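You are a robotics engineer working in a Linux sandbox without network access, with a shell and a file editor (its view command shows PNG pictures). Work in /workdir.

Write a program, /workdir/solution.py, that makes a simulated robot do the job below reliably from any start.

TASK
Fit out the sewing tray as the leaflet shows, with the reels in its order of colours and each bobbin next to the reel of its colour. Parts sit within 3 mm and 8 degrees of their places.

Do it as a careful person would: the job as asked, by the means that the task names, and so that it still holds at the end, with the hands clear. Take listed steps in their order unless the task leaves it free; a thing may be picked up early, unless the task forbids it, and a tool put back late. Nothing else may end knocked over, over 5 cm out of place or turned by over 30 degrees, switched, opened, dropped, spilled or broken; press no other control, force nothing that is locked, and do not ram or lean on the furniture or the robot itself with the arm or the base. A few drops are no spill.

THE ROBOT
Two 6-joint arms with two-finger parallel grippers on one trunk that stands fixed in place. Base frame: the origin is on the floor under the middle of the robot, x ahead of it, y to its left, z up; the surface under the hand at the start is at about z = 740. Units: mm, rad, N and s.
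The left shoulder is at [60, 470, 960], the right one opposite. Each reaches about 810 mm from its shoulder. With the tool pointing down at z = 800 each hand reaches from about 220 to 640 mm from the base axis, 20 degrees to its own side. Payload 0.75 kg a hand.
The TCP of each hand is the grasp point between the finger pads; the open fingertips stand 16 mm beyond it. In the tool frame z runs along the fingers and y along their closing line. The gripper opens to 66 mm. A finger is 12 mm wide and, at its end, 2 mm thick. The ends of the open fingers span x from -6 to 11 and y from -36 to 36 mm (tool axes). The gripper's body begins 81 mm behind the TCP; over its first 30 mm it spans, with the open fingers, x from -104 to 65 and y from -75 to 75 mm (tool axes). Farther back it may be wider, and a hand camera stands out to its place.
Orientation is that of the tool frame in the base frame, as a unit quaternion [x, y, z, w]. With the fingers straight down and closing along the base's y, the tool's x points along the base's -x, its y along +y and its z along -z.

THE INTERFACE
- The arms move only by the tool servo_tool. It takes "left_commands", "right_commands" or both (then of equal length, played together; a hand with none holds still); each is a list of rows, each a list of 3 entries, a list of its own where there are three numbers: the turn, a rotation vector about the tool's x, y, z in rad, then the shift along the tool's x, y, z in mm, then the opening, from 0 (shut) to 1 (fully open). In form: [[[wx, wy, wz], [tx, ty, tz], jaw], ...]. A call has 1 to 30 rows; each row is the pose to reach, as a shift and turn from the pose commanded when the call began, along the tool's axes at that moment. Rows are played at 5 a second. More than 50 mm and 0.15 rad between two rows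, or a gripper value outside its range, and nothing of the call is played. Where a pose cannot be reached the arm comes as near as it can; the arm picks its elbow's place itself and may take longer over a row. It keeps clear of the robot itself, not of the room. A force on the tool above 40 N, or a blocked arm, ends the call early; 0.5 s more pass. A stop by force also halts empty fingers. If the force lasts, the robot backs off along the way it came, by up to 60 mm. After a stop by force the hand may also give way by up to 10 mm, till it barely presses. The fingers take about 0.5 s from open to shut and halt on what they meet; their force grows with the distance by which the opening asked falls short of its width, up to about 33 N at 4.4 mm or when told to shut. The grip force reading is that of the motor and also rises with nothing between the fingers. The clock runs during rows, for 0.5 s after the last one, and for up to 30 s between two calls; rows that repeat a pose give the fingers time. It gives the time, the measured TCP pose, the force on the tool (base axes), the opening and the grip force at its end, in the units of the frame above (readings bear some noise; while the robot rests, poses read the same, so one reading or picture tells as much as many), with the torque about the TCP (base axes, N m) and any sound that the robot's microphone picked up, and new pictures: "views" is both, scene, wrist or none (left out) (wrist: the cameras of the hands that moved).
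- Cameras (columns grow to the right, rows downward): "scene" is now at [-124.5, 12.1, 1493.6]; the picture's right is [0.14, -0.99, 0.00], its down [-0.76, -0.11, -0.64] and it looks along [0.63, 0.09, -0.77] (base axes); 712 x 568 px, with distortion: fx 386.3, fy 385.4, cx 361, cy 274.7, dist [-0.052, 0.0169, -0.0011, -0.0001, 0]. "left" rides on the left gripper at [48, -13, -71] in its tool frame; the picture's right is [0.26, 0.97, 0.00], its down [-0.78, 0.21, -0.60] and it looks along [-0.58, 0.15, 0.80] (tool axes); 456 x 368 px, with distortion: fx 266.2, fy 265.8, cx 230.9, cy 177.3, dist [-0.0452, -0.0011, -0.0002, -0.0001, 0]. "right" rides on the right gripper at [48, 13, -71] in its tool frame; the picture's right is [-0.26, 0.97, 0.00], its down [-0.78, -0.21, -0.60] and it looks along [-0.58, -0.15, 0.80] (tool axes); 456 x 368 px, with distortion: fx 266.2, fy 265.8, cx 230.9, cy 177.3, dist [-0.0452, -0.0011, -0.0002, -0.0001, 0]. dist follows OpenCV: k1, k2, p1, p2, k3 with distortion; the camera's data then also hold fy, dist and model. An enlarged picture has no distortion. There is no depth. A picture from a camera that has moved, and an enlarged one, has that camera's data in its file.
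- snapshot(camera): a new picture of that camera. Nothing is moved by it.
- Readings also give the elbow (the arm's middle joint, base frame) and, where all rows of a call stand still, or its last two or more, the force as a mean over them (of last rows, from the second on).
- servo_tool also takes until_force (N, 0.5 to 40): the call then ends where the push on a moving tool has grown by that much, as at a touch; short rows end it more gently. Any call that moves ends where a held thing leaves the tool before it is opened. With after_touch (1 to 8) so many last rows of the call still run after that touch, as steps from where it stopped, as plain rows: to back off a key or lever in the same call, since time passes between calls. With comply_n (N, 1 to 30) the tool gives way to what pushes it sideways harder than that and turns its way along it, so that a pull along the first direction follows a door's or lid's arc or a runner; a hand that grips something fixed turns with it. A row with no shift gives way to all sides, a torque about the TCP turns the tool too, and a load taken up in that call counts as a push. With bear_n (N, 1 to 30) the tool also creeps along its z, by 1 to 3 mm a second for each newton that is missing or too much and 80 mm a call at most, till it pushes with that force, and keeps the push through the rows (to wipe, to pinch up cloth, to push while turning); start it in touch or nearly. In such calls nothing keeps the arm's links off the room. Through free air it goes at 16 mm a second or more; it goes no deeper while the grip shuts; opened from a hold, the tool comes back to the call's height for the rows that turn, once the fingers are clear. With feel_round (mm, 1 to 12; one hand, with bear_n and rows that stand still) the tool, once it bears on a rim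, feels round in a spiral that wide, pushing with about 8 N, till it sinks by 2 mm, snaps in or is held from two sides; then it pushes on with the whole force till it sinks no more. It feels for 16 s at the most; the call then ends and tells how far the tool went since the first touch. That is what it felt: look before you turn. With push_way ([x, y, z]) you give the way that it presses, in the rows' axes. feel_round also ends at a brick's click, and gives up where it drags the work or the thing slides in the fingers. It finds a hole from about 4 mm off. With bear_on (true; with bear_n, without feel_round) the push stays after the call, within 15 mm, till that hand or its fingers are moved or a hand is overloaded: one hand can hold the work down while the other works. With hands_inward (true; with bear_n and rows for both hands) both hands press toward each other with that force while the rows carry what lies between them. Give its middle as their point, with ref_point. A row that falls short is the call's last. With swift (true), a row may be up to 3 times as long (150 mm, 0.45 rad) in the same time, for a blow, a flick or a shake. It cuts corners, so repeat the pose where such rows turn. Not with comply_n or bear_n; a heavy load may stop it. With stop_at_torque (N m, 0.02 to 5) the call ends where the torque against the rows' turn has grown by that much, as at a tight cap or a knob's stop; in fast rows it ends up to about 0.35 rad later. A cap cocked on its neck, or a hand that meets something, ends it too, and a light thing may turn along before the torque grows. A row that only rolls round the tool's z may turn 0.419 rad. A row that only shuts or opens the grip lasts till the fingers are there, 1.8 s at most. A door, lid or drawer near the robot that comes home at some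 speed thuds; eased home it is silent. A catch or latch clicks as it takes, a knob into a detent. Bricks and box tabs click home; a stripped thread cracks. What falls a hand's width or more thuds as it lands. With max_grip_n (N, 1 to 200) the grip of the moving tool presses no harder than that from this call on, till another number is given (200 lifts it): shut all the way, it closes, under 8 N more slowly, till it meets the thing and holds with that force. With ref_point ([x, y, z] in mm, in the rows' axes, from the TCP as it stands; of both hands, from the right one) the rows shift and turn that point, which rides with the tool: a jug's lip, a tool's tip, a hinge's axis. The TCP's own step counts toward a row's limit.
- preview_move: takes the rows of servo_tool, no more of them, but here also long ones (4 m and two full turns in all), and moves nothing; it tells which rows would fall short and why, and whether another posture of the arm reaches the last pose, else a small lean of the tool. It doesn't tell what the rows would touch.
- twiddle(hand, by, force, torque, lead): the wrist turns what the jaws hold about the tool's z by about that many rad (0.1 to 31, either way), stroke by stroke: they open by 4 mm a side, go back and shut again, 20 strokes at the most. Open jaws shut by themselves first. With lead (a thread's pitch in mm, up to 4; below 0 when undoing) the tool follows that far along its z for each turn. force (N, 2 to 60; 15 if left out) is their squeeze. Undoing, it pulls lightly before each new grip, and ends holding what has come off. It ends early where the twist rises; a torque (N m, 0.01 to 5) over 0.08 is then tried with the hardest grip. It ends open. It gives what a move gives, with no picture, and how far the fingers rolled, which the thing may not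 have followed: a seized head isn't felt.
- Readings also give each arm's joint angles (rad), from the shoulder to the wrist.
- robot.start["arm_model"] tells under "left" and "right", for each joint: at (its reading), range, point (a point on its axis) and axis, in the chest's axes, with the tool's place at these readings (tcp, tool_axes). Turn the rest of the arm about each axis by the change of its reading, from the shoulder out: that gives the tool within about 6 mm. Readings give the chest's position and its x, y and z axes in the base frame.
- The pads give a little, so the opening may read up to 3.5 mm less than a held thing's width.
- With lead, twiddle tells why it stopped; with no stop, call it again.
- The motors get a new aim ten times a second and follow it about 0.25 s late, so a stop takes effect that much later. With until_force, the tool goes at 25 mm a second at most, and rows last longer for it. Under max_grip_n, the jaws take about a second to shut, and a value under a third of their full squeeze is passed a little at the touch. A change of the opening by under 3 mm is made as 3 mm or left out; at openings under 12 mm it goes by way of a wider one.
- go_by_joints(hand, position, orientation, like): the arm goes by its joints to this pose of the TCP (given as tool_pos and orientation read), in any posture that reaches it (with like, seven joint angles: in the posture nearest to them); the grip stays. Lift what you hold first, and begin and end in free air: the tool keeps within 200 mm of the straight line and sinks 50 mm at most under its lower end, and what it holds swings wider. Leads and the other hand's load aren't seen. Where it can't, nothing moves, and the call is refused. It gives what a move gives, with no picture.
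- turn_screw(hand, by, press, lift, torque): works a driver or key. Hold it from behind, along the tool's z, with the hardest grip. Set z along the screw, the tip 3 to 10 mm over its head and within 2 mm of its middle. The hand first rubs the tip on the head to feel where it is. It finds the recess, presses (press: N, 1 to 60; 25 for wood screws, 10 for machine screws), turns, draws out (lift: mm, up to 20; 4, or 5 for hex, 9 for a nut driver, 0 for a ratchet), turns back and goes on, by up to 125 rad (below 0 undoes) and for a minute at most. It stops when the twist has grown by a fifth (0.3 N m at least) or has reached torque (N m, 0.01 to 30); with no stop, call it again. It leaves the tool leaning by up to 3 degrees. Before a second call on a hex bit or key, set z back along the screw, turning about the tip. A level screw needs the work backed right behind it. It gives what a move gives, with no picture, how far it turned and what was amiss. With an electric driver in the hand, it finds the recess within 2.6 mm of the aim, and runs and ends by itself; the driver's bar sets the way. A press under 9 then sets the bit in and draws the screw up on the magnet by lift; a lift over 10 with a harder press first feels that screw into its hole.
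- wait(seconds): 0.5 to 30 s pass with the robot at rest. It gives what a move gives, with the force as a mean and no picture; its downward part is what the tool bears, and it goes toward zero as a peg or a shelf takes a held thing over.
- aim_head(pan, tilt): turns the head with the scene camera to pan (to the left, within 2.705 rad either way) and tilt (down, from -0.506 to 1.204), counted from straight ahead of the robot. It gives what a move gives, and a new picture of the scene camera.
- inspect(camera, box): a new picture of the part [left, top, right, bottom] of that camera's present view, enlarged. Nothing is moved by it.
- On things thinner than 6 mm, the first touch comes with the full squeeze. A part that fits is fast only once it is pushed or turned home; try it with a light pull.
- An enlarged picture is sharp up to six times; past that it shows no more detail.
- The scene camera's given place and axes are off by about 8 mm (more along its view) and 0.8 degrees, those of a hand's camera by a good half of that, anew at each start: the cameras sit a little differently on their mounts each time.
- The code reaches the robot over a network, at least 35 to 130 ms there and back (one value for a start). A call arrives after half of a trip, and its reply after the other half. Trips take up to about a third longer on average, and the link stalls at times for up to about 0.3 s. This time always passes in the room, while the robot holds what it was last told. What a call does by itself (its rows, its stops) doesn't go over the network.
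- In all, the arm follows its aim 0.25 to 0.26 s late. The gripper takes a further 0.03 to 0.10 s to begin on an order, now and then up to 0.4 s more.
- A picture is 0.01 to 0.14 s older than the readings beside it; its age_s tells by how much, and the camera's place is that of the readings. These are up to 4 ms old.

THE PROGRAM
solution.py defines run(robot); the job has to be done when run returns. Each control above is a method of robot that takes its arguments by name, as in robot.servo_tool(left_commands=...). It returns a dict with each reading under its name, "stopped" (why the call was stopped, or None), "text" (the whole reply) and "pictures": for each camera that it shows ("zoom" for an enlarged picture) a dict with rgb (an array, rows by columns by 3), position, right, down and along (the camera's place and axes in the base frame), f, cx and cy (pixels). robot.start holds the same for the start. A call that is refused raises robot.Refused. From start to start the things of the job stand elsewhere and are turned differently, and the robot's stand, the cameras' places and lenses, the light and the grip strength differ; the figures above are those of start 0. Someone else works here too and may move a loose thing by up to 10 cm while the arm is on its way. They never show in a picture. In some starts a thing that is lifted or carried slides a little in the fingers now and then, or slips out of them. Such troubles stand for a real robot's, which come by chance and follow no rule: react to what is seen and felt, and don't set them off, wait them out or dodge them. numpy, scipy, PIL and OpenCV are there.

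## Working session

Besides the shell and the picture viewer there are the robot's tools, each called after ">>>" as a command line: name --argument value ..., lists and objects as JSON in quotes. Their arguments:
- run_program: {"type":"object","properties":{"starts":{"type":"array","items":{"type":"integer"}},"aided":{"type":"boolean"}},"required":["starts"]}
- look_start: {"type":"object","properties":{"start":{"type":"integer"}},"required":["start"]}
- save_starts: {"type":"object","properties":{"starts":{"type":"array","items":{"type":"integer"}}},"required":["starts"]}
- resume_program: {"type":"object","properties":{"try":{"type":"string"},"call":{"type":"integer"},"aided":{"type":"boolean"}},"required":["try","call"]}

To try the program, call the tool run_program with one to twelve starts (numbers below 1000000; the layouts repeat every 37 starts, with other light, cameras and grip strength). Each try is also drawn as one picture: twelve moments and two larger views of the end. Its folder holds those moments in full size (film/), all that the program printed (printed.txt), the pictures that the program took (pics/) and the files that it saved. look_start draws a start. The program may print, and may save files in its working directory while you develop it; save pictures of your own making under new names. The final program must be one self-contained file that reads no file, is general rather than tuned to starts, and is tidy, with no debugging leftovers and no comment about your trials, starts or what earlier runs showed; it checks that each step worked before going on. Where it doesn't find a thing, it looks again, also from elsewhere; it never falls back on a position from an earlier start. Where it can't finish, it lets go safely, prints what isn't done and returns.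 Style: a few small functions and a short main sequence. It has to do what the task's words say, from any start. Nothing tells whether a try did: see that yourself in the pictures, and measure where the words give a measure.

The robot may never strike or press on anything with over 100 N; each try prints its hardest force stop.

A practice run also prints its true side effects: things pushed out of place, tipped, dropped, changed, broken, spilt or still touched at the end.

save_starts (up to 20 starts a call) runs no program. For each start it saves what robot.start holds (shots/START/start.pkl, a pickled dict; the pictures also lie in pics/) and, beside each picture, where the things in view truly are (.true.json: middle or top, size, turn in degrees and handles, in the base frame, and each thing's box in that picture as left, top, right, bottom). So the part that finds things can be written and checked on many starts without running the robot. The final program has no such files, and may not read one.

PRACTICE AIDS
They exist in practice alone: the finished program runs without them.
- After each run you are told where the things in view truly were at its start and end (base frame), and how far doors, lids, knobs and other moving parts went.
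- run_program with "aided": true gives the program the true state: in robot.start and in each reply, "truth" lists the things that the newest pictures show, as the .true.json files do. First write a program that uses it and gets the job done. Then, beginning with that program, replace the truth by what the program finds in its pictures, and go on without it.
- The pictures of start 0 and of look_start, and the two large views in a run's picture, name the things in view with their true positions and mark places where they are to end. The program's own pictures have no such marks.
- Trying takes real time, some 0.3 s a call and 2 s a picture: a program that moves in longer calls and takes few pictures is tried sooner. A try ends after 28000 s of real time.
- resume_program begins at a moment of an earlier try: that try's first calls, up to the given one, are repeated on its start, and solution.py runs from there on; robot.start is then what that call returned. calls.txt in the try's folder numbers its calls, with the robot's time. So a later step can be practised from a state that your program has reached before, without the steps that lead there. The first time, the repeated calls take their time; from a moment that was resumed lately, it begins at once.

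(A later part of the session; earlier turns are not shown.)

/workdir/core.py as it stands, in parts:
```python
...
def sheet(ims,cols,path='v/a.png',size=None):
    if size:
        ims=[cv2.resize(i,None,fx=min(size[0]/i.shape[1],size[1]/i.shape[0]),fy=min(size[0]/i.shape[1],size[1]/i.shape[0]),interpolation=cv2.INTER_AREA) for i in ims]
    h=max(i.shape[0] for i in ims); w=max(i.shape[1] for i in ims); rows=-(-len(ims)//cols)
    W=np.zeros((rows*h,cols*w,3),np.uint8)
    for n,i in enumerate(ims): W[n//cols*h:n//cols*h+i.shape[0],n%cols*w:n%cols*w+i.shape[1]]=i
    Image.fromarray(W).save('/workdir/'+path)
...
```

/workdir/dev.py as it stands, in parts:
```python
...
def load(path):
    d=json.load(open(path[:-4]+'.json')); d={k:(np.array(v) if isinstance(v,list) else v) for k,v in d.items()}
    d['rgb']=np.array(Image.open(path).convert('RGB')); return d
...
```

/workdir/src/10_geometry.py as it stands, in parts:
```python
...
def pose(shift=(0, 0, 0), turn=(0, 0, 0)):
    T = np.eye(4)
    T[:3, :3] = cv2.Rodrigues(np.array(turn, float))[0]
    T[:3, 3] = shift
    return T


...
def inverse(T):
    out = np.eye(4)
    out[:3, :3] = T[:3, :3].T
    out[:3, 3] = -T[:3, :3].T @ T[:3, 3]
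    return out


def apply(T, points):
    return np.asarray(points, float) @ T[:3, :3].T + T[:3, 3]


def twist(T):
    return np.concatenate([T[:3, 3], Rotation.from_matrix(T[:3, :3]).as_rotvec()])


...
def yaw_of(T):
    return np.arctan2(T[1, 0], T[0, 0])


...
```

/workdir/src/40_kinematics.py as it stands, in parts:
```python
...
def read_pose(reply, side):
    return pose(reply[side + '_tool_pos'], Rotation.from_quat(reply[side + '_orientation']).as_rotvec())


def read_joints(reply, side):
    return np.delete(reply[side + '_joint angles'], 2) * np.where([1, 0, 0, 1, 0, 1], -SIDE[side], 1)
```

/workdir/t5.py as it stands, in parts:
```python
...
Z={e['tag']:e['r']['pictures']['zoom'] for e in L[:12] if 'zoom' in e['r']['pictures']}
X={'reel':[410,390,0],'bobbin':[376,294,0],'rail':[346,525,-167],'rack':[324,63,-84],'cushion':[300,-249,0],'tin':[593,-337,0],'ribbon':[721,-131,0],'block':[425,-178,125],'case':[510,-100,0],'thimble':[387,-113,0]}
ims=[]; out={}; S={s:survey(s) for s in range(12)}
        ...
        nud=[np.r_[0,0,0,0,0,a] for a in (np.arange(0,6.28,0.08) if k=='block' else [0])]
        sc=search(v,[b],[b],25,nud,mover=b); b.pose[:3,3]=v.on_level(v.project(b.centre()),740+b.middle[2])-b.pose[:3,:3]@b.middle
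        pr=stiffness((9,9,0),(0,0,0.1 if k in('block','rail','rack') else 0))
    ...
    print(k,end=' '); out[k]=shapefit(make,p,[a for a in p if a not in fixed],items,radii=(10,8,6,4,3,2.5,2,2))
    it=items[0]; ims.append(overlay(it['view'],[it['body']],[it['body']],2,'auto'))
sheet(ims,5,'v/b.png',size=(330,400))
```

View /workdir/v/b.png

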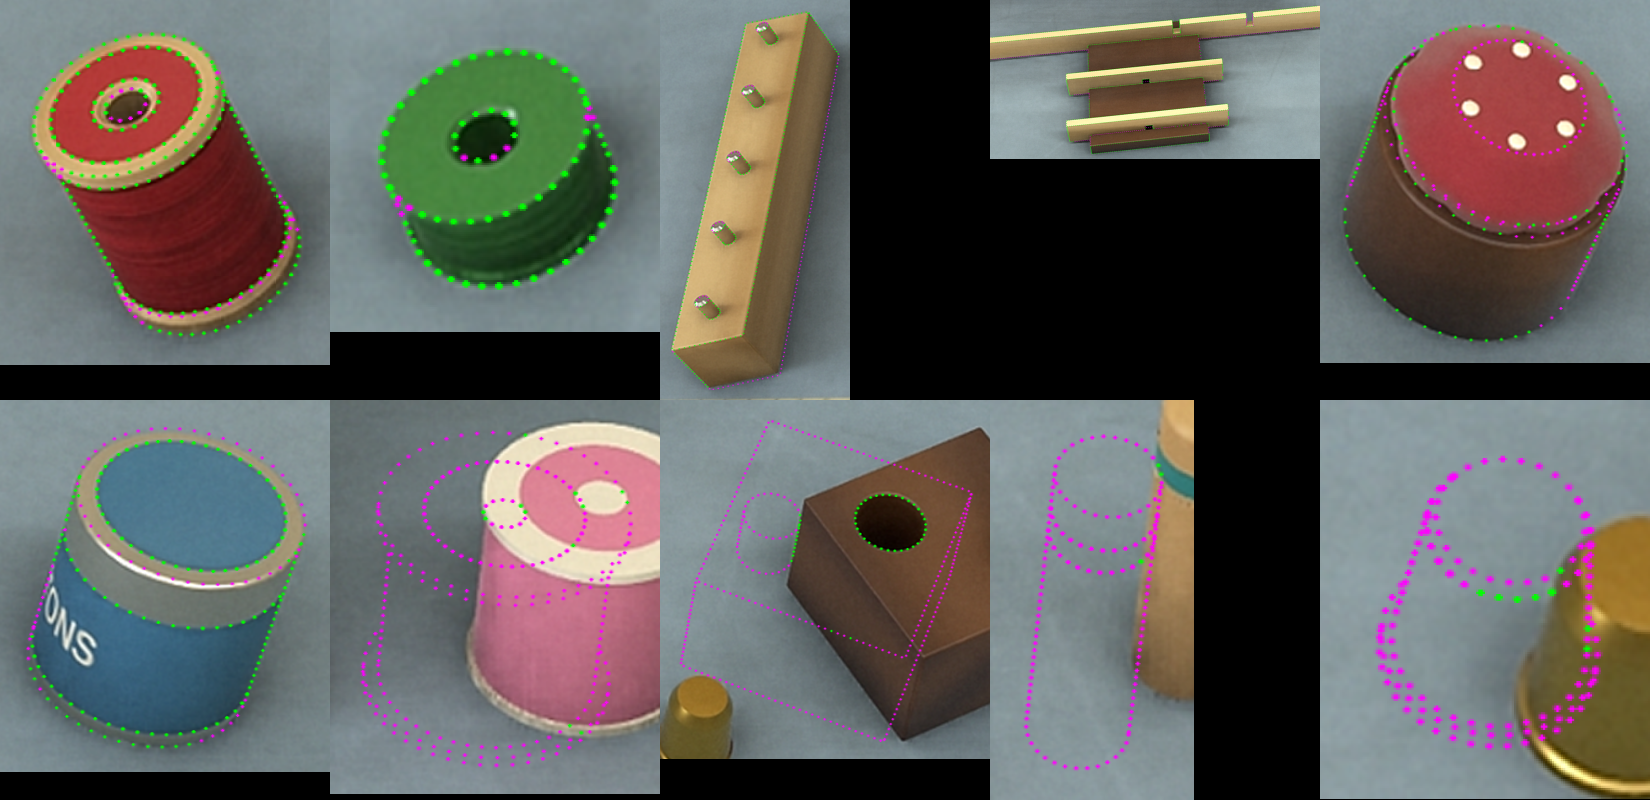

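```bash
cd /workdir; python3 - <<'EOF'
s=open('t5.py').read()
s=s.replace("X={'reel':[410,390,0],'bobbin':[376,294,0],'rail':[346,525,-167],'rack':[324,63,-84],'cushion':[300,-249,0],'tin':[593,-337,0],","X={")
s=s.replace("[721,-131,0]","[726,-150,0]").replace("[425,-178,125]","[430,-200,125]").replace("[510,-100,0]","[515,-120,0]").replace("[387,-113,0]","[392,-132,0]").replace("[b],25,nud","[b],40,nud")
s=s.replace("    it=items[0];","    print(items[0]['body'].pose[:2,3],np.degrees(yaw_of(items[0]['body'].pose)))\n    it=items[0];").replace("sheet(ims,5","sheet(ims,4")
open('t5.py','w').write(s)
EOF
python3 t5.py
cat > t6.py <<'EOF'
from shapefit import *
_,cams=pickle.load(open('v/trayfit.pkl','rb'))
L=pickle.load(open('runs/006_start0/log.pkl','rb'))
for k,i in enumerate([1,78,79,80,83,84,86,87,88,90,92,94,96,98,100,102]):
    r=L[i]['r']; q=read_joints(r,'left'); C,m=cams[k]
    D=C@inverse(m); T=read_pose(r,'left')
    print(i,q,apply(D,T[:3,3])-T[:3,3],np.degrees(twist(D)[3:]))
print(np.array([twist(inverse(m)@c)*[1,1,1,57,57,57] for c,m in cams[27:]]).round(1).tolist())
EOF
python3 t6.py
```

```text
ribbon support [0.92 0.92 0.92 0.93] r=22.99(0.07) rt=21.37(0.15) f=2.13(0.17) h=42.56(0.24) rl=15.92(0.06) ri=4.96(0.08)
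[ 717.58 -158.78] -1.5076090720228517e-12
block support [0.7  0.77 0.85 1.  ] x=26.30(0.05) y=26.33(0.05) h=35.62(0.15) rh=8.59(0.12) hx=11.00(0.21) hy=11.07(0.21) rp=5.42(0.14) hp=47.65(0.59) px=-11.79(0.31) py=-12.16(0.33)
[ 422.19 -201.71] 115.19200346863552
case support [0.94 0.95 0.96 0.97] r=7.91(0.05) b0=46.05(0.27) b1=50.96(0.27) h=58.57(0.28)
[ 507.04 -126.11] 3.1130778544277686e-11
thimble support [0.77 0.8  0.83 0.89] r0=9.56(0.18) b=1.74(0.63) r1=8.60(0.26) h1=18.99(0.58) r2=7.07(0.17) h=20.91(0.43) r3=6.00(0.11)
[ 386.71 -137.81] -4.572575424778998e-12
1 [-0.61  0.44  1.49  0.01  0.92 -0.01] [-4.2   8.6  -3.42] [-1.06  3.31  3.55]
78 [-0.67  0.56  1.43  0.    1.15  0.  ] [-6.78  8.94 -0.46] [-0.7   2.58  3.57]
79 [-0.74  0.67  1.23  0.01  1.24 -0.8 ] [-8.25  5.33 -1.1 ] [-0.29  2.57  3.3 ]
80 [-0.62  0.56  1.52  0.01  1.09  0.79] [-3.23 11.05 -0.52] [-1.02  2.36  3.82]
83 [-0.83  0.48  1.48  0.01  1.   -0.  ] [-4.87 10.42 -3.42] [-0.38  2.69  3.56]
84 [-0.67  0.7   1.04  0.01  1.4   1.5 ] [ 2.07  9.95 -0.18] [-1.02  2.94  2.87]
86 [-0.67  0.7   1.04  0.01  1.4   2.28] [ 4.59  5.55 -1.37] [-1.1   3.24  2.93]
87 [-0.67  0.7   1.04  0.01  1.41  2.94] [ 3.92  1.96 -1.33] [-0.89  3.36  2.93]
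88 [-0.67  0.4   1.73  0.02  0.45  2.94] [ 7.71  5.08 -0.52] [-1.11  3.52  3.5 ]
90 [-0.56  0.42  1.78  0.01  0.33  2.95] [7.34 6.23 0.05] [-1.45  3.2   3.59]
92 [-0.66  0.53  1.61  0.01  0.4   2.94] [ 8.08  6.32 -1.02] [-1.23  3.59  3.52]
94 [-0.63  0.33  2.    0.02  0.24  2.93] [ 8.35  5.88 -0.53] [-1.18  3.67  3.91]
96 [-0.76  0.44  1.76  0.01  0.34  2.94] [ 8.8   5.63 -0.67] [-0.7   3.69  3.69]
98 [-0.84  0.71  1.27  0.01  0.56  2.95] [ 9.24  5.17 -1.14] [-0.6   3.99  3.18]
100 [-0.76  0.71  1.31  0.01  0.54  2.95] [ 9.26  5.16 -1.24] [-0.78  4.03  3.17]
102 [-0.67  0.58  1.49  0.01  0.8   2.95] [ 5.33  3.54 -0.82] [-1.1   3.12  3.6 ]
[[-1.4, 1.8, -0.9, -0.1, 0.9, 0.3], [-13.7, 3.2, 8.1, 0.5, 0.2, 0.5], [-4.2, -1.7, -5.1, 0.1, -0.2, 0.3], [-10.7, -2.3, -1.2, -0.4, 0.7, 0.2], [-10.4, 3.9, -7.8, -0.5, 0.2, 0.4], [2.1, -3.0, 2.7, -1.0, -0.5, 0.1], [-3.7, 1.3, 14.8, -0.2, 0.4, 0.3], [-1.8, 1.3, 0.9, 0.2, -0.1, -0.3], [-2.8, -1.7, -9.2, -0.0, -0.1, -0.4], [7.4, -3.0, -10.1, -0.6, -1.0, -0.1], [-8.8, -1.1, -9.8, -0.0, 0.1, -0.7], [12.6, -3.3, 11.8, -0.2, -0.4, 0.0]]
```

View /workdir/v/b.png

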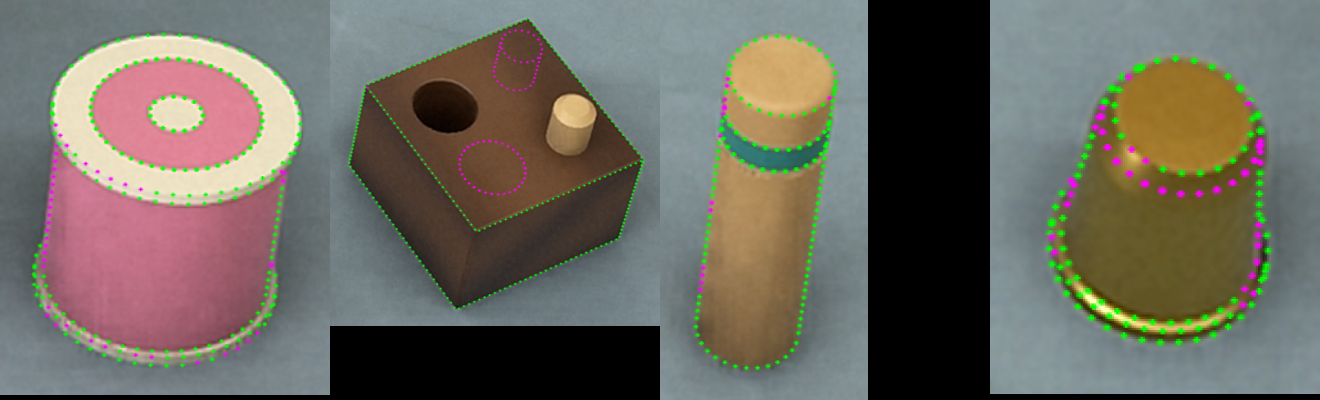

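```bash
cd /workdir && ls -la . src v runs && cat src/10_geometry.py src/20_solids.py
```

```text
.:
total 88
drwxr-xr-x  8 agent agent 4096 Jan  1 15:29 .
drwxr-xr-x 22 root  root  4096 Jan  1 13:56 ..
-rw-r--r--  1 agent agent 1472 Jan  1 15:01 core.py
-rw-r--r--  1 agent agent  953 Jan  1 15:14 dev.py
-rw-r--r--  1 agent agent 4660 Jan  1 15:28 devshapes.py
-rw-r--r--  1 agent agent 1720 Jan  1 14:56 explib.py
drwxr-xr-x  2 agent agent 4096 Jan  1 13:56 pics
drwxr-xr-x 18 agent agent 4096 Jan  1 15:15 runs
-rw-r--r--  1 agent agent 3706 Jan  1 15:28 shapefit.py
drwxr-xr-x 39 agent agent 4096 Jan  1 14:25 shots
-rw-r--r--  1 agent agent 3338 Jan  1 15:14 solution.py
drwxr-xr-x  2 agent agent 4096 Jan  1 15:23 src
drwxr-xr-x  3 agent agent 4096 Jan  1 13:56 start0
-rw-r--r--  1 agent agent 1163 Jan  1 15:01 t1.py
-rw-r--r--  1 agent agent  862 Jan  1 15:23 t2.py
-rw-r--r--  1 agent agent 1676 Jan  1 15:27 t3.py
-rw-r--r--  1 agent agent 1688 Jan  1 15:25 t4.py
-rw-r--r--  1 agent agent 2034 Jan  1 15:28 t5.py
-rw-r--r--  1 agent agent  452 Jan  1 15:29 t6.py
drwxr-xr-x  2 agent agent 4096 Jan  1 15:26 v

runs:
total 72
drwxr-xr-x 18 agent agent 4096 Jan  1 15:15 .
drwxr-xr-x  8 agent agent 4096 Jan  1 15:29 ..
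drwxr-xr-x  3 agent agent 4096 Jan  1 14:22 002_start1
drwxr-xr-x  4 agent agent 4096 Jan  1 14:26 004_start0
drwxr-xr-x  4 agent agent 4096 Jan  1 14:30 005_start0
drwxr-xr-x  4 agent agent 4096 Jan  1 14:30 005_start1
drwxr-xr-x  4 agent agent 4096 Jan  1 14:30 005_start10
drwxr-xr-x  4 agent agent 4096 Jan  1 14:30 005_start11
drwxr-xr-x  4 agent agent 4096 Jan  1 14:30 005_start2
drwxr-xr-x  4 agent agent 4096 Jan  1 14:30 005_start3
drwxr-xr-x  4 agent agent 4096 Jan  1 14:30 005_start4
drwxr-xr-x  4 agent agent 4096 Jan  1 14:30 005_start5
drwxr-xr-x  4 agent agent 4096 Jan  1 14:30 005_start6
drwxr-xr-x  4 agent agent 4096 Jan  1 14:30 005_start7
drwxr-xr-x  4 agent agent 4096 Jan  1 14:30 005_start8
drwxr-xr-x  4 agent agent 4096 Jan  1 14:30 005_start9
drwxr-xr-x  4 agent agent 4096 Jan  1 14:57 006_start0
drwxr-xr-x  4 agent agent 4096 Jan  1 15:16 007_start0

src:
total 40
drwxr-xr-x 2 agent agent  4096 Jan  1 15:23 .
drwxr-xr-x 8 agent agent  4096 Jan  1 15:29 ..
-rw-r--r-- 1 agent agent  1573 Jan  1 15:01 10_geometry.py
-rw-r--r-- 1 agent agent  5335 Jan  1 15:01 20_solids.py
-rw-r--r-- 1 agent agent 12515 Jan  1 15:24 30_vision.py
-rw-r--r-- 1 agent agent  2766 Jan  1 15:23 40_kinematics.py

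v:
total 38016
drwxr-xr-x 2 agent agent    4096 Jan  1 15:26 .
drwxr-xr-x 8 agent agent    4096 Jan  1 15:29 ..
-rw-r--r-- 1 agent agent 1076078 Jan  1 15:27 a.png
-rw-r--r-- 1 agent agent  428827 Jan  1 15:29 b.png
-rw-r--r-- 1 agent agent 2629477 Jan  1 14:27 m0.png
-rw-r--r-- 1 agent agent 2652058 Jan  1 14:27 m1.png
-rw-r--r-- 1 agent agent 2673650 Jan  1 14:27 m2.png
-rw-r--r-- 1 agent agent 2397101 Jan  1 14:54 s0.png
-rw-r--r-- 1 agent agent 2218737 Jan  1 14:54 s1.png
-rw-r--r-- 1 agent agent 2540778 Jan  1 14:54 s10.png
-rw-r--r-- 1 agent agent 2739806 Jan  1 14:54 s11.png
-rw-r--r-- 1 agent agent 2911531 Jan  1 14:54 s2.png
-rw-r--r-- 1 agent agent 2128256 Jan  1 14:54 s3.png
-rw-r--r-- 1 agent agent 2250663 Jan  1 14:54 s4.png
-rw-r--r-- 1 agent agent 2695837 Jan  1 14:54 s5.png
-rw-r--r-- 1 agent agent 2207690 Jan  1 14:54 s6.png
-rw-r--r-- 1 agent agent 2158319 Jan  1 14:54 s7.png
-rw-r--r-- 1 agent agent 2600977 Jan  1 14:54 s8.png
-rw-r--r-- 1 agent agent 2565893 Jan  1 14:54 s9.png
-rw-r--r-- 1 agent agent   12928 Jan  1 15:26 trayfit.pkl
"""Fits out the sewing tray as its leaflet shows.

The head camera finds the parts, a planner chooses hand and grip for each, and the hand's camera
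guides every grip and every insertion by fitting solid models to the edges in its pictures.
Units: mm, rad, N. A pose is a 4 x 4 matrix; a twist is a shift followed by a rotation vector.
"""
import itertools
from dataclasses import dataclass

import cv2
import numpy as np
from scipy.spatial import ConvexHull
from scipy.spatial.transform import Rotation

TABLE = 740.0
UP = np.array([0.0, 0.0, 1.0])
norm = np.linalg.norm


class Trouble(Exception):
    """A step did not work out."""


# ---------------------------------------------------------------- poses

def pose(shift=(0, 0, 0), turn=(0, 0, 0)):
    T = np.eye(4)
    T[:3, :3] = cv2.Rodrigues(np.array(turn, float))[0]
    T[:3, 3] = shift
    return T


def upright(x, y, z=TABLE, yaw=0.0):
    return pose((x, y, z), (0, 0, yaw))


def inverse(T):
    out = np.eye(4)
    out[:3, :3] = T[:3, :3].T
    out[:3, 3] = -T[:3, :3].T @ T[:3, 3]
    return out


def apply(T, points):
    return np.asarray(points, float) @ T[:3, :3].T + T[:3, 3]


def twist(T):
    return np.concatenate([T[:3, 3], Rotation.from_matrix(T[:3, :3]).as_rotvec()])


def stepped(T, step):
    return T @ pose(step[:3], step[3:])


def raised(T, height):
    return pose((0, 0, height)) @ T


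def yaw_of(T):
    return np.arctan2(T[1, 0], T[0, 0])


def wrap(angle):
    return (angle + np.pi) % (2 * np.pi) - np.pi


def unit(v):
    return v / (norm(v, axis=-1, keepdims=True) + 1e-12)


# ---------------------------------------------------------------- solids

class Hull:
    """A convex solid with flat faces."""

    def __init__(self, corners, colour):
        self.corners, self.colour = np.array(corners, float), colour
        planes = np.unique(ConvexHull(self.corners).equations.round(6), axis=0)
        self.normals, self.offsets = planes[:, :3], planes[:, 3]
        self.low, self.high = self.corners.min(0), self.corners.max(0)
        on = np.abs(self.corners @ self.normals.T + self.offsets) < 1e-3
        pairs = itertools.combinations(range(len(on)), 2)
        self.lines = [self.corners[[i, j]] for i, j in pairs if (on[i] & on[j]).sum() >= 2]

    def hit(self, eye, rays):
        """Distance along each ray (inf for a miss), the normal there and a number for the face."""
        slope = rays @ self.normals.T
        slope[slope == 0] = 1e-12
        t = -(self.normals @ eye + self.offsets) / slope
        entries = np.where(slope < 0, t, -np.inf)
        face = entries.argmax(1)
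        entry = entries.max(1)
        inside = (entry < np.where(slope > 0, t, np.inf).min(1)) & (entry > 0)
        return np.where(inside, entry, np.inf), self.normals[face], face

    def edges(self, eye, spacing):
        return [line_points(a, b, spacing) for a, b in self.lines]

    def distance(self, points):
        outside = np.maximum(np.maximum(self.low - points, points - self.high), 0)
        planes = (points @ self.normals.T + self.offsets).max(1)
        return np.where(planes > 0, np.maximum(planes, norm(outside, axis=1)), planes)


class Round:
    """An upright cylinder or cone."""

    def __init__(self, radius, z0, z1, colour, at=(0, 0), top_radius=None):
        self.at, self.z0, self.z1, self.colour = np.array(at, float), z0, z1, colour
        self.r0, self.r1 = radius, radius if top_radius is None else top_radius
        self.taper = (self.r1 - self.r0) / (z1 - z0)
        widest = max(self.r0, self.r1)
        self.low, self.high = np.r_[self.at - widest, z0], np.r_[self.at + widest, z1]

    def hit(self, eye, rays):
        o, d, dz = eye[:2] - self.at, rays[:, :2], rays[:, 2] + 1e-12
        r = self.r0 + self.taper * (eye[2] - self.z0)
        a = (d * d).sum(1) - (self.taper * dz) ** 2 + 1e-12
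        b = d @ o - r * self.taper * dz
        root = b * b - a * (o @ o - r * r)
        t = (-b - np.sqrt(np.maximum(root, 0))) / a
        z = eye[2] + t * dz
        t = np.where((root > 0) & (z > self.z0) & (z < self.z1) & (t > 0), t, np.inf)
        out = unit(o + np.minimum(t, 1e6)[:, None] * d)
        normals = unit(np.c_[out, np.full(len(t), -self.taper)])
        level, radius, sign = (self.z1, self.r1, 1) if eye[2] > self.z1 else (self.z0, self.r0, -1)
        t_end = (level - eye[2]) / dz
        end = (t_end > 0) & (t_end < t) & (norm(o + t_end[:, None] * d, axis=1) < radius)
        normals[end] = sign * UP
        return np.where(end, t_end, t), normals, end.astype(int)

    def edges(self, eye, spacing):
        found = []
        for z, r in ((self.z0, self.r0), (self.z1, self.r1)):
            a = np.linspace(0, 2 * np.pi, int(np.clip(2 * np.pi * r / spacing, 12, 48)), endpoint=False)
            ring = np.c_[np.cos(a), np.sin(a), 0 * a]
            found.append((np.r_[self.at, z] + r * ring, np.cross(UP, ring)))
        o = eye[:2] - self.at
        cosine = (self.r0 + self.taper * (eye[2] - self.z0)) / (norm(o) + 1e-9)
        if abs(cosine) < 1 and self.z1 - self.z0 > 1:
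            for a in np.arctan2(o[1], o[0]) + np.arccos(cosine) * np.array([-1, 1]):
                out = np.array([np.cos(a), np.sin(a)])
                found.append(line_points(np.r_[self.at + self.r0 * out, self.z0],
                                         np.r_[self.at + self.r1 * out, self.z1], spacing))
        return found

    def distance(self, points):
        z = points[:, 2]
        side = norm(points[:, :2] - self.at, axis=1) - self.r0 - self.taper * (z.clip(self.z0, self.z1) - self.z0)
        end = np.maximum(self.z0 - z, z - self.z1)
        return np.hypot(np.maximum(side, 0), np.maximum(end, 0)) + np.minimum(np.maximum(side, end), 0)


def box(xs, ys, zs, colour):
    return Hull(list(itertools.product(xs, ys, zs)), colour)


def disc(radius, z, colour, at=(0, 0), layer=1):
    """A round mark or the mouth of a hole on a top face."""
    return Round(radius, z - 0.01, z + 0.01 * layer, colour, at)


def line_points(a, b, spacing):
    count = max(1, int(norm(b - a) / spacing + 0.5))
    share = (np.arange(count) + 0.5) / count
    return a + share[:, None] * (b - a), np.tile(unit(b - a), (count, 1))


def rays_near(low, high, eye, rays):
    """Which rays pass through a bounding box."""
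    t0, t1 = (low - eye) / (rays + 1e-12), (high - eye) / (rays + 1e-12)
    leave = np.maximum(t0, t1).min(1)
    return np.flatnonzero((np.minimum(t0, t1).max(1) <= leave + 1e-6) & (leave > 0))


class Body:
    """Solids that move together."""

    def __init__(self, name, solids, at=None):
        self.name, self.solids, self.pose = name, solids, at
        self.low = np.min([s.low for s in solids], 0)
        self.high = np.max([s.high for s in solids], 0)
        self.middle, self.reach = (self.low + self.high) / 2, norm(self.high - self.low) / 2

    def centre(self):
        return apply(self.pose, self.middle)
```

```bash
cd /workdir && cat src/30_vision.py src/40_kinematics.py
```

```text
# ---------------------------------------------------------------- fitting models to pictures

class View:
    """A picture without distortion, and the pose of the camera that took it."""

    def __init__(self, picture, at=None):
        self.f, self.middle = float(picture['f']), np.array([picture['cx'], picture['cy']]) - 0.5
        self.rgb = np.asarray(picture['rgb'], np.float32)
        self.size = np.array(self.rgb.shape[1::-1])
        if picture.get('dist') is not None:
            self.rgb = self.undistorted(picture)
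        self.pose = camera_pose(picture) if at is None else at
        self.gain = np.ones(3)
        self.slopes = {}

    def undistorted(self, picture):
        (cx, cy), f = self.middle, self.f
        lens = np.array([[f, 0, cx], [0, picture.get('fy', f), cy], [0, 0, 1]])
        ideal = np.array([[f, 0, cx], [0, f, cy], [0, 0, 1]])
        maps = cv2.initUndistortRectifyMap(lens, np.array(picture['dist'], float), None, ideal,
                                           tuple(map(int, self.size)), cv2.CV_32FC1)
        return cv2.remap(self.rgb, *maps, cv2.INTER_CUBIC, borderMode=cv2.BORDER_REPLICATE)

    def project(self, points):
        p = apply(inverse(self.pose), points)
        return self.middle + self.f * p[..., :2] / np.maximum(p[..., 2:], 1)

    def rays(self, pixels):
        flat = (np.asarray(pixels, float) - self.middle) / self.f
        return unit(np.concatenate([flat, np.ones_like(flat[..., :1])], -1)) @ self.pose[:3, :3].T

    def on_level(self, pixels, z):
        rays = self.rays(pixels)
        return self.pose[:3, 3] + rays * (z - self.pose[2, 3]) / rays[..., 2:]

    def shows(self, pixels, margin=3):
        return np.all((pixels > margin) & (pixels < self.size - 1 - margin), axis=-1)

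    def gradient(self, blur):
        if blur not in self.slopes:
            soft = cv2.GaussianBlur(self.rgb, (0, 0), blur)
            self.slopes[blur] = [cv2.Sobel(soft, -1, dx, 1 - dx, scale=1 / 8) for dx in (1, 0)]
        return self.slopes[blur]


def camera_pose(picture):
    axes = np.array([picture['right'], picture['down'], picture['along']], float).T
    return pose(picture['position'], Rotation.from_matrix(axes).as_rotvec())


def sample(image, pixels):
    """The image's values at an n x m array of pixels."""
    return cv2.remap(image, pixels.astype(np.float32), None, cv2.INTER_LINEAR, borderMode=cv2.BORDER_CONSTANT)


def cast(view, pixels, bodies):
    """What the model shows at these pixels: depth, colour, and which body (-1 for the table)."""
    eye, rays = view.pose[:3, 3], view.rays(pixels)
    depth = np.where(rays[:, 2] < -0.01, (TABLE - 0.3 - eye[2]) / np.minimum(rays[:, 2], -0.01), 1e5)
    colour, rise = np.tile(COLOURS['table'], (len(rays), 1)), np.ones(len(rays))
    which = np.full(len(rays), -1)
    for i, body in enumerate(bodies):
        local_eye, local = apply(inverse(body.pose), eye), rays @ body.pose[:3, :3]
        near = rays_near(body.low, body.high, local_eye, local)
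        for solid in body.solids if len(near) else ():
            some = near[rays_near(solid.low, solid.high, local_eye, local[near])]
            if len(some):
                t, normals, _ = solid.hit(local_eye, local[some])
                first = t < depth[some]
                some = some[first]
                depth[some], which[some], colour[some] = t[first], i, COLOURS[solid.colour]
                rise[some] = normals[first] @ body.pose[2, :3]
    return depth, colour * (0.7 + 0.3 * rise.clip(-0.5, 1))[:, None], which


@dataclass
class Edges:
    """Points on the visible edges of some bodies, each in the frame of its body."""
    owner: np.ndarray
    points: np.ndarray
    tangents: np.ndarray
    contrast: np.ndarray = None
    weight: np.ndarray = None

    def only(self, keep):
        return Edges(*(None if a is None else a[keep] for a in vars(self).values()))

    def placed(self, view, bodies):
        """The points in the base frame, their pixels, and the edges' normals in the picture."""
        poses = np.array([body.pose for body in bodies])[self.owner]
        world = np.einsum('nij,nj->ni', poses[:, :3, :3], self.points) + poses[:, :3, 3]
        pixels = view.project(world)
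        along = unit(view.project(world + 0.1 * np.einsum('nij,nj->ni', poses[:, :3, :3], self.tangents)) - pixels)
        return world, pixels, along[:, ::-1] * (1, -1)


def visible_edges(view, bodies, scene, spacing=7.0):
    """The edges of the bodies that the scene leaves in sight, with the change of colour across them."""
    eye, parts = view.pose[:3, 3], []
    for i, body in enumerate(bodies):
        step = spacing * max(norm(body.centre() - eye), 60) / view.f
        local_eye = apply(inverse(body.pose), eye)
        parts += [(np.full(len(p), i), p, t) for s in body.solids for p, t in s.edges(local_eye, step)]
    edges = Edges(*map(np.concatenate, zip(*parts)))
    world, pixels, _ = edges.placed(view, bodies)
    edges = edges.only(view.shows(pixels) & ((world - eye) @ view.pose[:3, 2] > 20))
    world, pixels, _ = edges.placed(view, bodies)
    edges = edges.only(cast(view, pixels, scene)[0] > norm(world - eye, axis=1) - 0.8)
    world, pixels, normals = edges.placed(view, bodies)
    sides = pixels + np.array([-2.4, -0.4, 0.4, 2.4])[:, None, None] * normals
    depth, colour, which = cast(view, sides.reshape(-1, 2), scene)
    depth, colour, which = depth.reshape(4, -1), colour.reshape(4, -1, 3) * view.gain, which.reshape(4, -1)
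    edges.contrast = colour[2] - colour[1]
    strength = norm(edges.contrast, axis=1)
    clutter = norm(colour[0] - colour[1], axis=1) + norm(colour[3] - colour[2], axis=1)
    edges.weight = (strength / (12 * view.gain.mean() + strength + 2 * clutter)) ** 2
    own = np.array([scene.index(body) for body in bodies])[edges.owner]
    foreign = ((which != own) & (depth < norm(world - eye, axis=1) - 6)).any(0)
    return edges.only((strength > 10 * view.gain.mean()) & ~foreign & (which[1:3] == own).any(0))


def responses(view, edges, pixels, normals, blur):
    """How strongly the picture changes as each edge should, at n x m pixels; 1 is as expected."""
    gx, gy = (sample(g, pixels) for g in view.gradient(blur))
    across = gx * normals[:, None, :1] + gy * normals[:, None, 1:]
    strength = norm(edges.contrast, axis=1)[:, None]
    along = np.einsum('nmc,nc->nm', across, unit(edges.contrast))
    likeness = along / (norm(across, axis=2) + 1e-6)
    return np.maximum(along, 0) * likeness ** 2 * 2.5 * np.hypot(blur, 1.2) / strength


def best_shift(view, edges, bodies, radius):
    """The shift of the whole model in the picture that fits best, and its score."""
    step = max(1.0, radius / 14)
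    line = np.arange(-radius, radius + 0.1, step)
    shifts = np.stack(np.meshgrid(line, line), -1).reshape(-1, 2)
    edges = edges.only(slice(None, None, max(1, len(edges.owner) // 200)))
    _, pixels, normals = edges.placed(view, bodies)
    found = responses(view, edges, pixels[:, None] + shifts, normals, float(round(step)))
    scores = edges.weight @ np.tanh(1.5 * found) / edges.weight.sum()
    scores *= 1 - 0.1 * (norm(shifts, axis=1) / radius) ** 2
    return shifts[scores.argmax()], scores.max()


def search(view, bodies, scene, radius, nudges=(np.zeros(6),), mover=None, slide=False):
    """Tries nudges of the camera (or of a mover) with every shift in the picture, and takes the best."""
    edges, mover = visible_edges(view, bodies, scene), mover or view
    if len(edges.owner) < 8:
        return 0.0
    first, found = mover.pose, []
    for nudge in nudges:
        mover.pose = stepped(first, nudge)
        found.append((*best_shift(view, edges, bodies, radius), mover.pose))
    shift, score, mover.pose = max(found, key=lambda f: f[1])
    depth = np.median((edges.placed(view, bodies)[0] - view.pose[:3, 3]) @ view.pose[:3, 2])
    if mover is not view:
        mover.pose = pose(view.pose[:3, :2] @ shift * depth / view.f) @ mover.pose
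    elif slide:
        view.pose = view.pose @ pose(np.r_[-shift * depth / view.f, 0])
    else:
        view.pose = view.pose @ pose(turn=np.r_[shift[1], -shift[0], 0] / view.f)
    return score


def edge_offsets(view, edges, pixels, normals, radius):
    """How far along its normal each edge lies in the picture, and how clearly."""
    step = 0.5 if radius < 5 else 1.0
    line = np.arange(-radius - step, radius + 1.5 * step, step)
    found = responses(view, edges, pixels[:, None] + line[:, None] * normals[:, None], normals,
                      0.6 if radius < 5 else 1.0)
    before, here, after = found[:, :-2], found[:, 1:-1], found[:, 2:]
    merit = np.tanh(1.5 * here) * ((here >= before) & (here > after)) * np.exp(-0.6 * (line[1:-1] / radius) ** 2)
    at = np.arange(len(found)), merit.argmax(1)
    between = 0.5 * (before[at] - after[at]) / np.minimum(before[at] - 2 * here[at] + after[at], -1e-9)
    clear = np.where(merit[at] > 0, (here[at] / 0.3 - 0.3).clip(0, 1), 0)
    return line[1:-1][at[1]] + step * between.clip(-1, 1), clear


def edge_jacobian(view, edges, bodies, world, normals):
    """How each edge moves along its normal with the twists of the camera and of the bodies."""
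    p = apply(inverse(view.pose), world)
    slope = np.c_[normals, -(normals * p[:, :2]).sum(1) / p[:, 2]] * (view.f / p[:, 2:])
    rows = np.zeros((len(p), len(bodies) + 1, 6))
    rows[:, 0] = -np.c_[slope, np.cross(p, slope)]
    axes = np.array([body.pose[:3, :3] for body in bodies])[edges.owner]
    local = np.einsum('ni,nij->nj', slope @ view.pose[:3, :3].T, axes)
    rows[np.arange(len(p)), edges.owner + 1] = np.c_[local, np.cross(edges.points, local)]
    return rows.reshape(len(p), -1)


def stiffness(shift, turn):
    """The inverse covariance of a twist from its spreads; a spread of 0 holds it fast."""
    spreads = np.r_[np.broadcast_to(shift, 3), np.broadcast_to(turn, 3)]
    return np.diag(1 / np.maximum(spreads, [1e-3] * 3 + [1e-5] * 3) ** 2)


FAST = stiffness(0, 0)


@dataclass
class Fit:
    """For each body the share of its edges that were found and their number; what is known of the camera."""
    support: np.ndarray
    count: np.ndarray
    camera: np.ndarray
    knowledge: list


def fit(view, bodies, scene, priors, radii=(8, 4, 2.5), means=None, spacing=7.0):
    """Moves the camera and the bodies till their edges lie on the picture's; priors lists the camera first."""
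    movers = [view] + bodies
    means = means or [mover.pose.copy() for mover in movers]
    prior = np.zeros((6 * len(movers),) * 2)
    for i, block in enumerate(priors):
        prior[6 * i:6 * i + 6, 6 * i:6 * i + 6] = block
    for radius in radii:
        edges = visible_edges(view, bodies, scene, spacing)
        if len(edges.owner) < 4:
            return Fit(np.zeros(len(bodies)), np.zeros(len(bodies)), priors[0], priors[1:])
        for scale in (0.5 * radius, 0.3 * radius, 0.22 * radius):
            world, pixels, normals = edges.placed(view, bodies)
            offsets, clear = edge_offsets(view, edges, pixels, normals, radius)
            rows = edge_jacobian(view, edges, bodies, world, normals)
            drift = np.concatenate([twist(inverse(m) @ mover.pose) for m, mover in zip(means, movers)])
            step = np.zeros(len(drift))
            for widening in (2, 1.4, 1, 1):
                weights = edges.weight * clear / (1 + ((offsets - rows @ step) / (scale * widening)) ** 2) ** 2
                weighted = rows.T * weights / (0.5 + scale) ** 2
                knowledge = weighted @ rows + prior
                step = np.linalg.solve(knowledge, weighted @ offsets - prior @ drift)
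            for mover, part in zip(movers, step.reshape(-1, 6)):
                mover.pose = stepped(mover.pose, part)
    agree = edges.weight * clear * (np.abs(offsets - rows @ step) < 1.2)
    count = np.bincount(edges.owner, edges.weight, len(bodies))
    spread = np.linalg.inv(knowledge)
    blocks = [np.linalg.inv(spread[i:i + 6, i:i + 6]) for i in range(0, len(spread), 6)]
    return Fit(np.bincount(edges.owner, agree, len(bodies)) / (count + 1e-9), count, blocks[0], blocks[1:])


def match_gain(view, scene):
    """Takes the picture's brightness and colour cast from the model's surfaces."""
    grid = np.stack(np.meshgrid(*(np.linspace(0.05, 0.95, 24) * n for n in view.size)), -1)
    _, colour, _ = cast(view, grid.reshape(-1, 2), scene)
    lit = colour.max(1) > 60
    view.gain = np.median(sample(view.rgb, grid).reshape(-1, 3)[lit] / colour[lit], axis=0).clip(0.2, 3)


# ---------------------------------------------------------------- kinematics

SIDE = dict(left=1, right=-1)
UPPER_ARM, FOREARM, WRIST = np.array([60.0, 300.0]), 300.0, 199.8
JOINT_LOW = np.array([-2.0, -1.2, 0.36, -1.9, 0.25, -2.97])
JOINT_HIGH = np.array([2.0, 1.17, 2.9, 1.9, 2.1, 2.97])


def shoulder(side):
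    return np.array([60.0, 470.0 * SIDE[side], 960.0])


def joint_frames(side, q):
    """The frame after each of the six joints, then the tool's. Both arms count their joints like the right one."""
    offsets = [shoulder(side), (0, 0, 0), (UPPER_ARM[0], 0, UPPER_ARM[1]), (0, 0, FOREARM), (0, 0, 0), (0, 0, 0)]
    frames = [np.eye(4)]
    for offset, axis, angle in zip(offsets, (2, 1, 1, 2, 1, 2), q):
        frames.append(frames[-1] @ pose(offset, np.eye(3)[axis] * angle))
    return frames[1:] + [frames[-1] @ pose((0, 0, WRIST))]


def forward(side, q):
    return joint_frames(side, q)[-1]


def jacobian(side, q):
    """The tool's twist, in its own frame, for a turn of each joint."""
    *frames, tool = joint_frames(side, q)
    axes = np.array([frame[:3, axis] for frame, axis in zip(frames, (2, 1, 1, 2, 1, 2))])
    shifts = np.cross(axes, tool[:3, 3] - np.array([frame[:3, 3] for frame in frames]))
    return np.r_[(shifts @ tool[:3, :3]).T, (axes @ tool[:3, :3]).T]


def joints_for(side, tool):
    """Joint angles for one or many tool poses, elbow up; nan where out of reach."""
    x, y, z = np.moveaxis(tool[..., :3, 3] - WRIST * tool[..., :3, 2] - shoulder(side), -1, 0)
    out, upper = np.hypot(x, y), norm(UPPER_ARM)
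    with np.errstate(invalid='ignore'):
        bend = np.arccos((out ** 2 + z ** 2 - upper ** 2 - FOREARM ** 2) / (2 * upper * FOREARM))
    lean = np.arctan2(out, z) - np.arctan2(FOREARM * np.sin(bend), upper + FOREARM * np.cos(bend))
    waist, kink = np.arctan2(y, x), np.arctan2(*UPPER_ARM)
    c, s, cp, sp = np.cos(waist), np.sin(waist), np.cos(lean + bend), np.sin(lean + bend)
    forearm = np.stack([c * cp, s * cp, -sp, -s, c, 0 * c, c * sp, s * sp, cp], -1).reshape(np.shape(c) + (3, 3))
    w = forearm @ tool[..., :3, :3]
    return np.stack([waist, lean - kink, bend + kink, np.arctan2(w[..., 1, 2], w[..., 0, 2]),
                     np.arccos(w[..., 2, 2].clip(-1, 1)), np.arctan2(w[..., 2, 1], -w[..., 2, 0])], -1)


def joint_room(q):
    """How far the joints stay from their limits; below 0 for a posture that cannot be taken."""
    return np.nan_to_num(np.minimum(q - JOINT_LOW, JOINT_HIGH - q).min(-1), nan=-1)


def read_pose(reply, side):
    return pose(reply[side + '_tool_pos'], Rotation.from_quat(reply[side + '_orientation']).as_rotvec())


def read_joints(reply, side):
    return np.delete(reply[side + '_joint angles'], 2) * np.where([1, 0, 0, 1, 0, 1], -SIDE[side], 1)
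```

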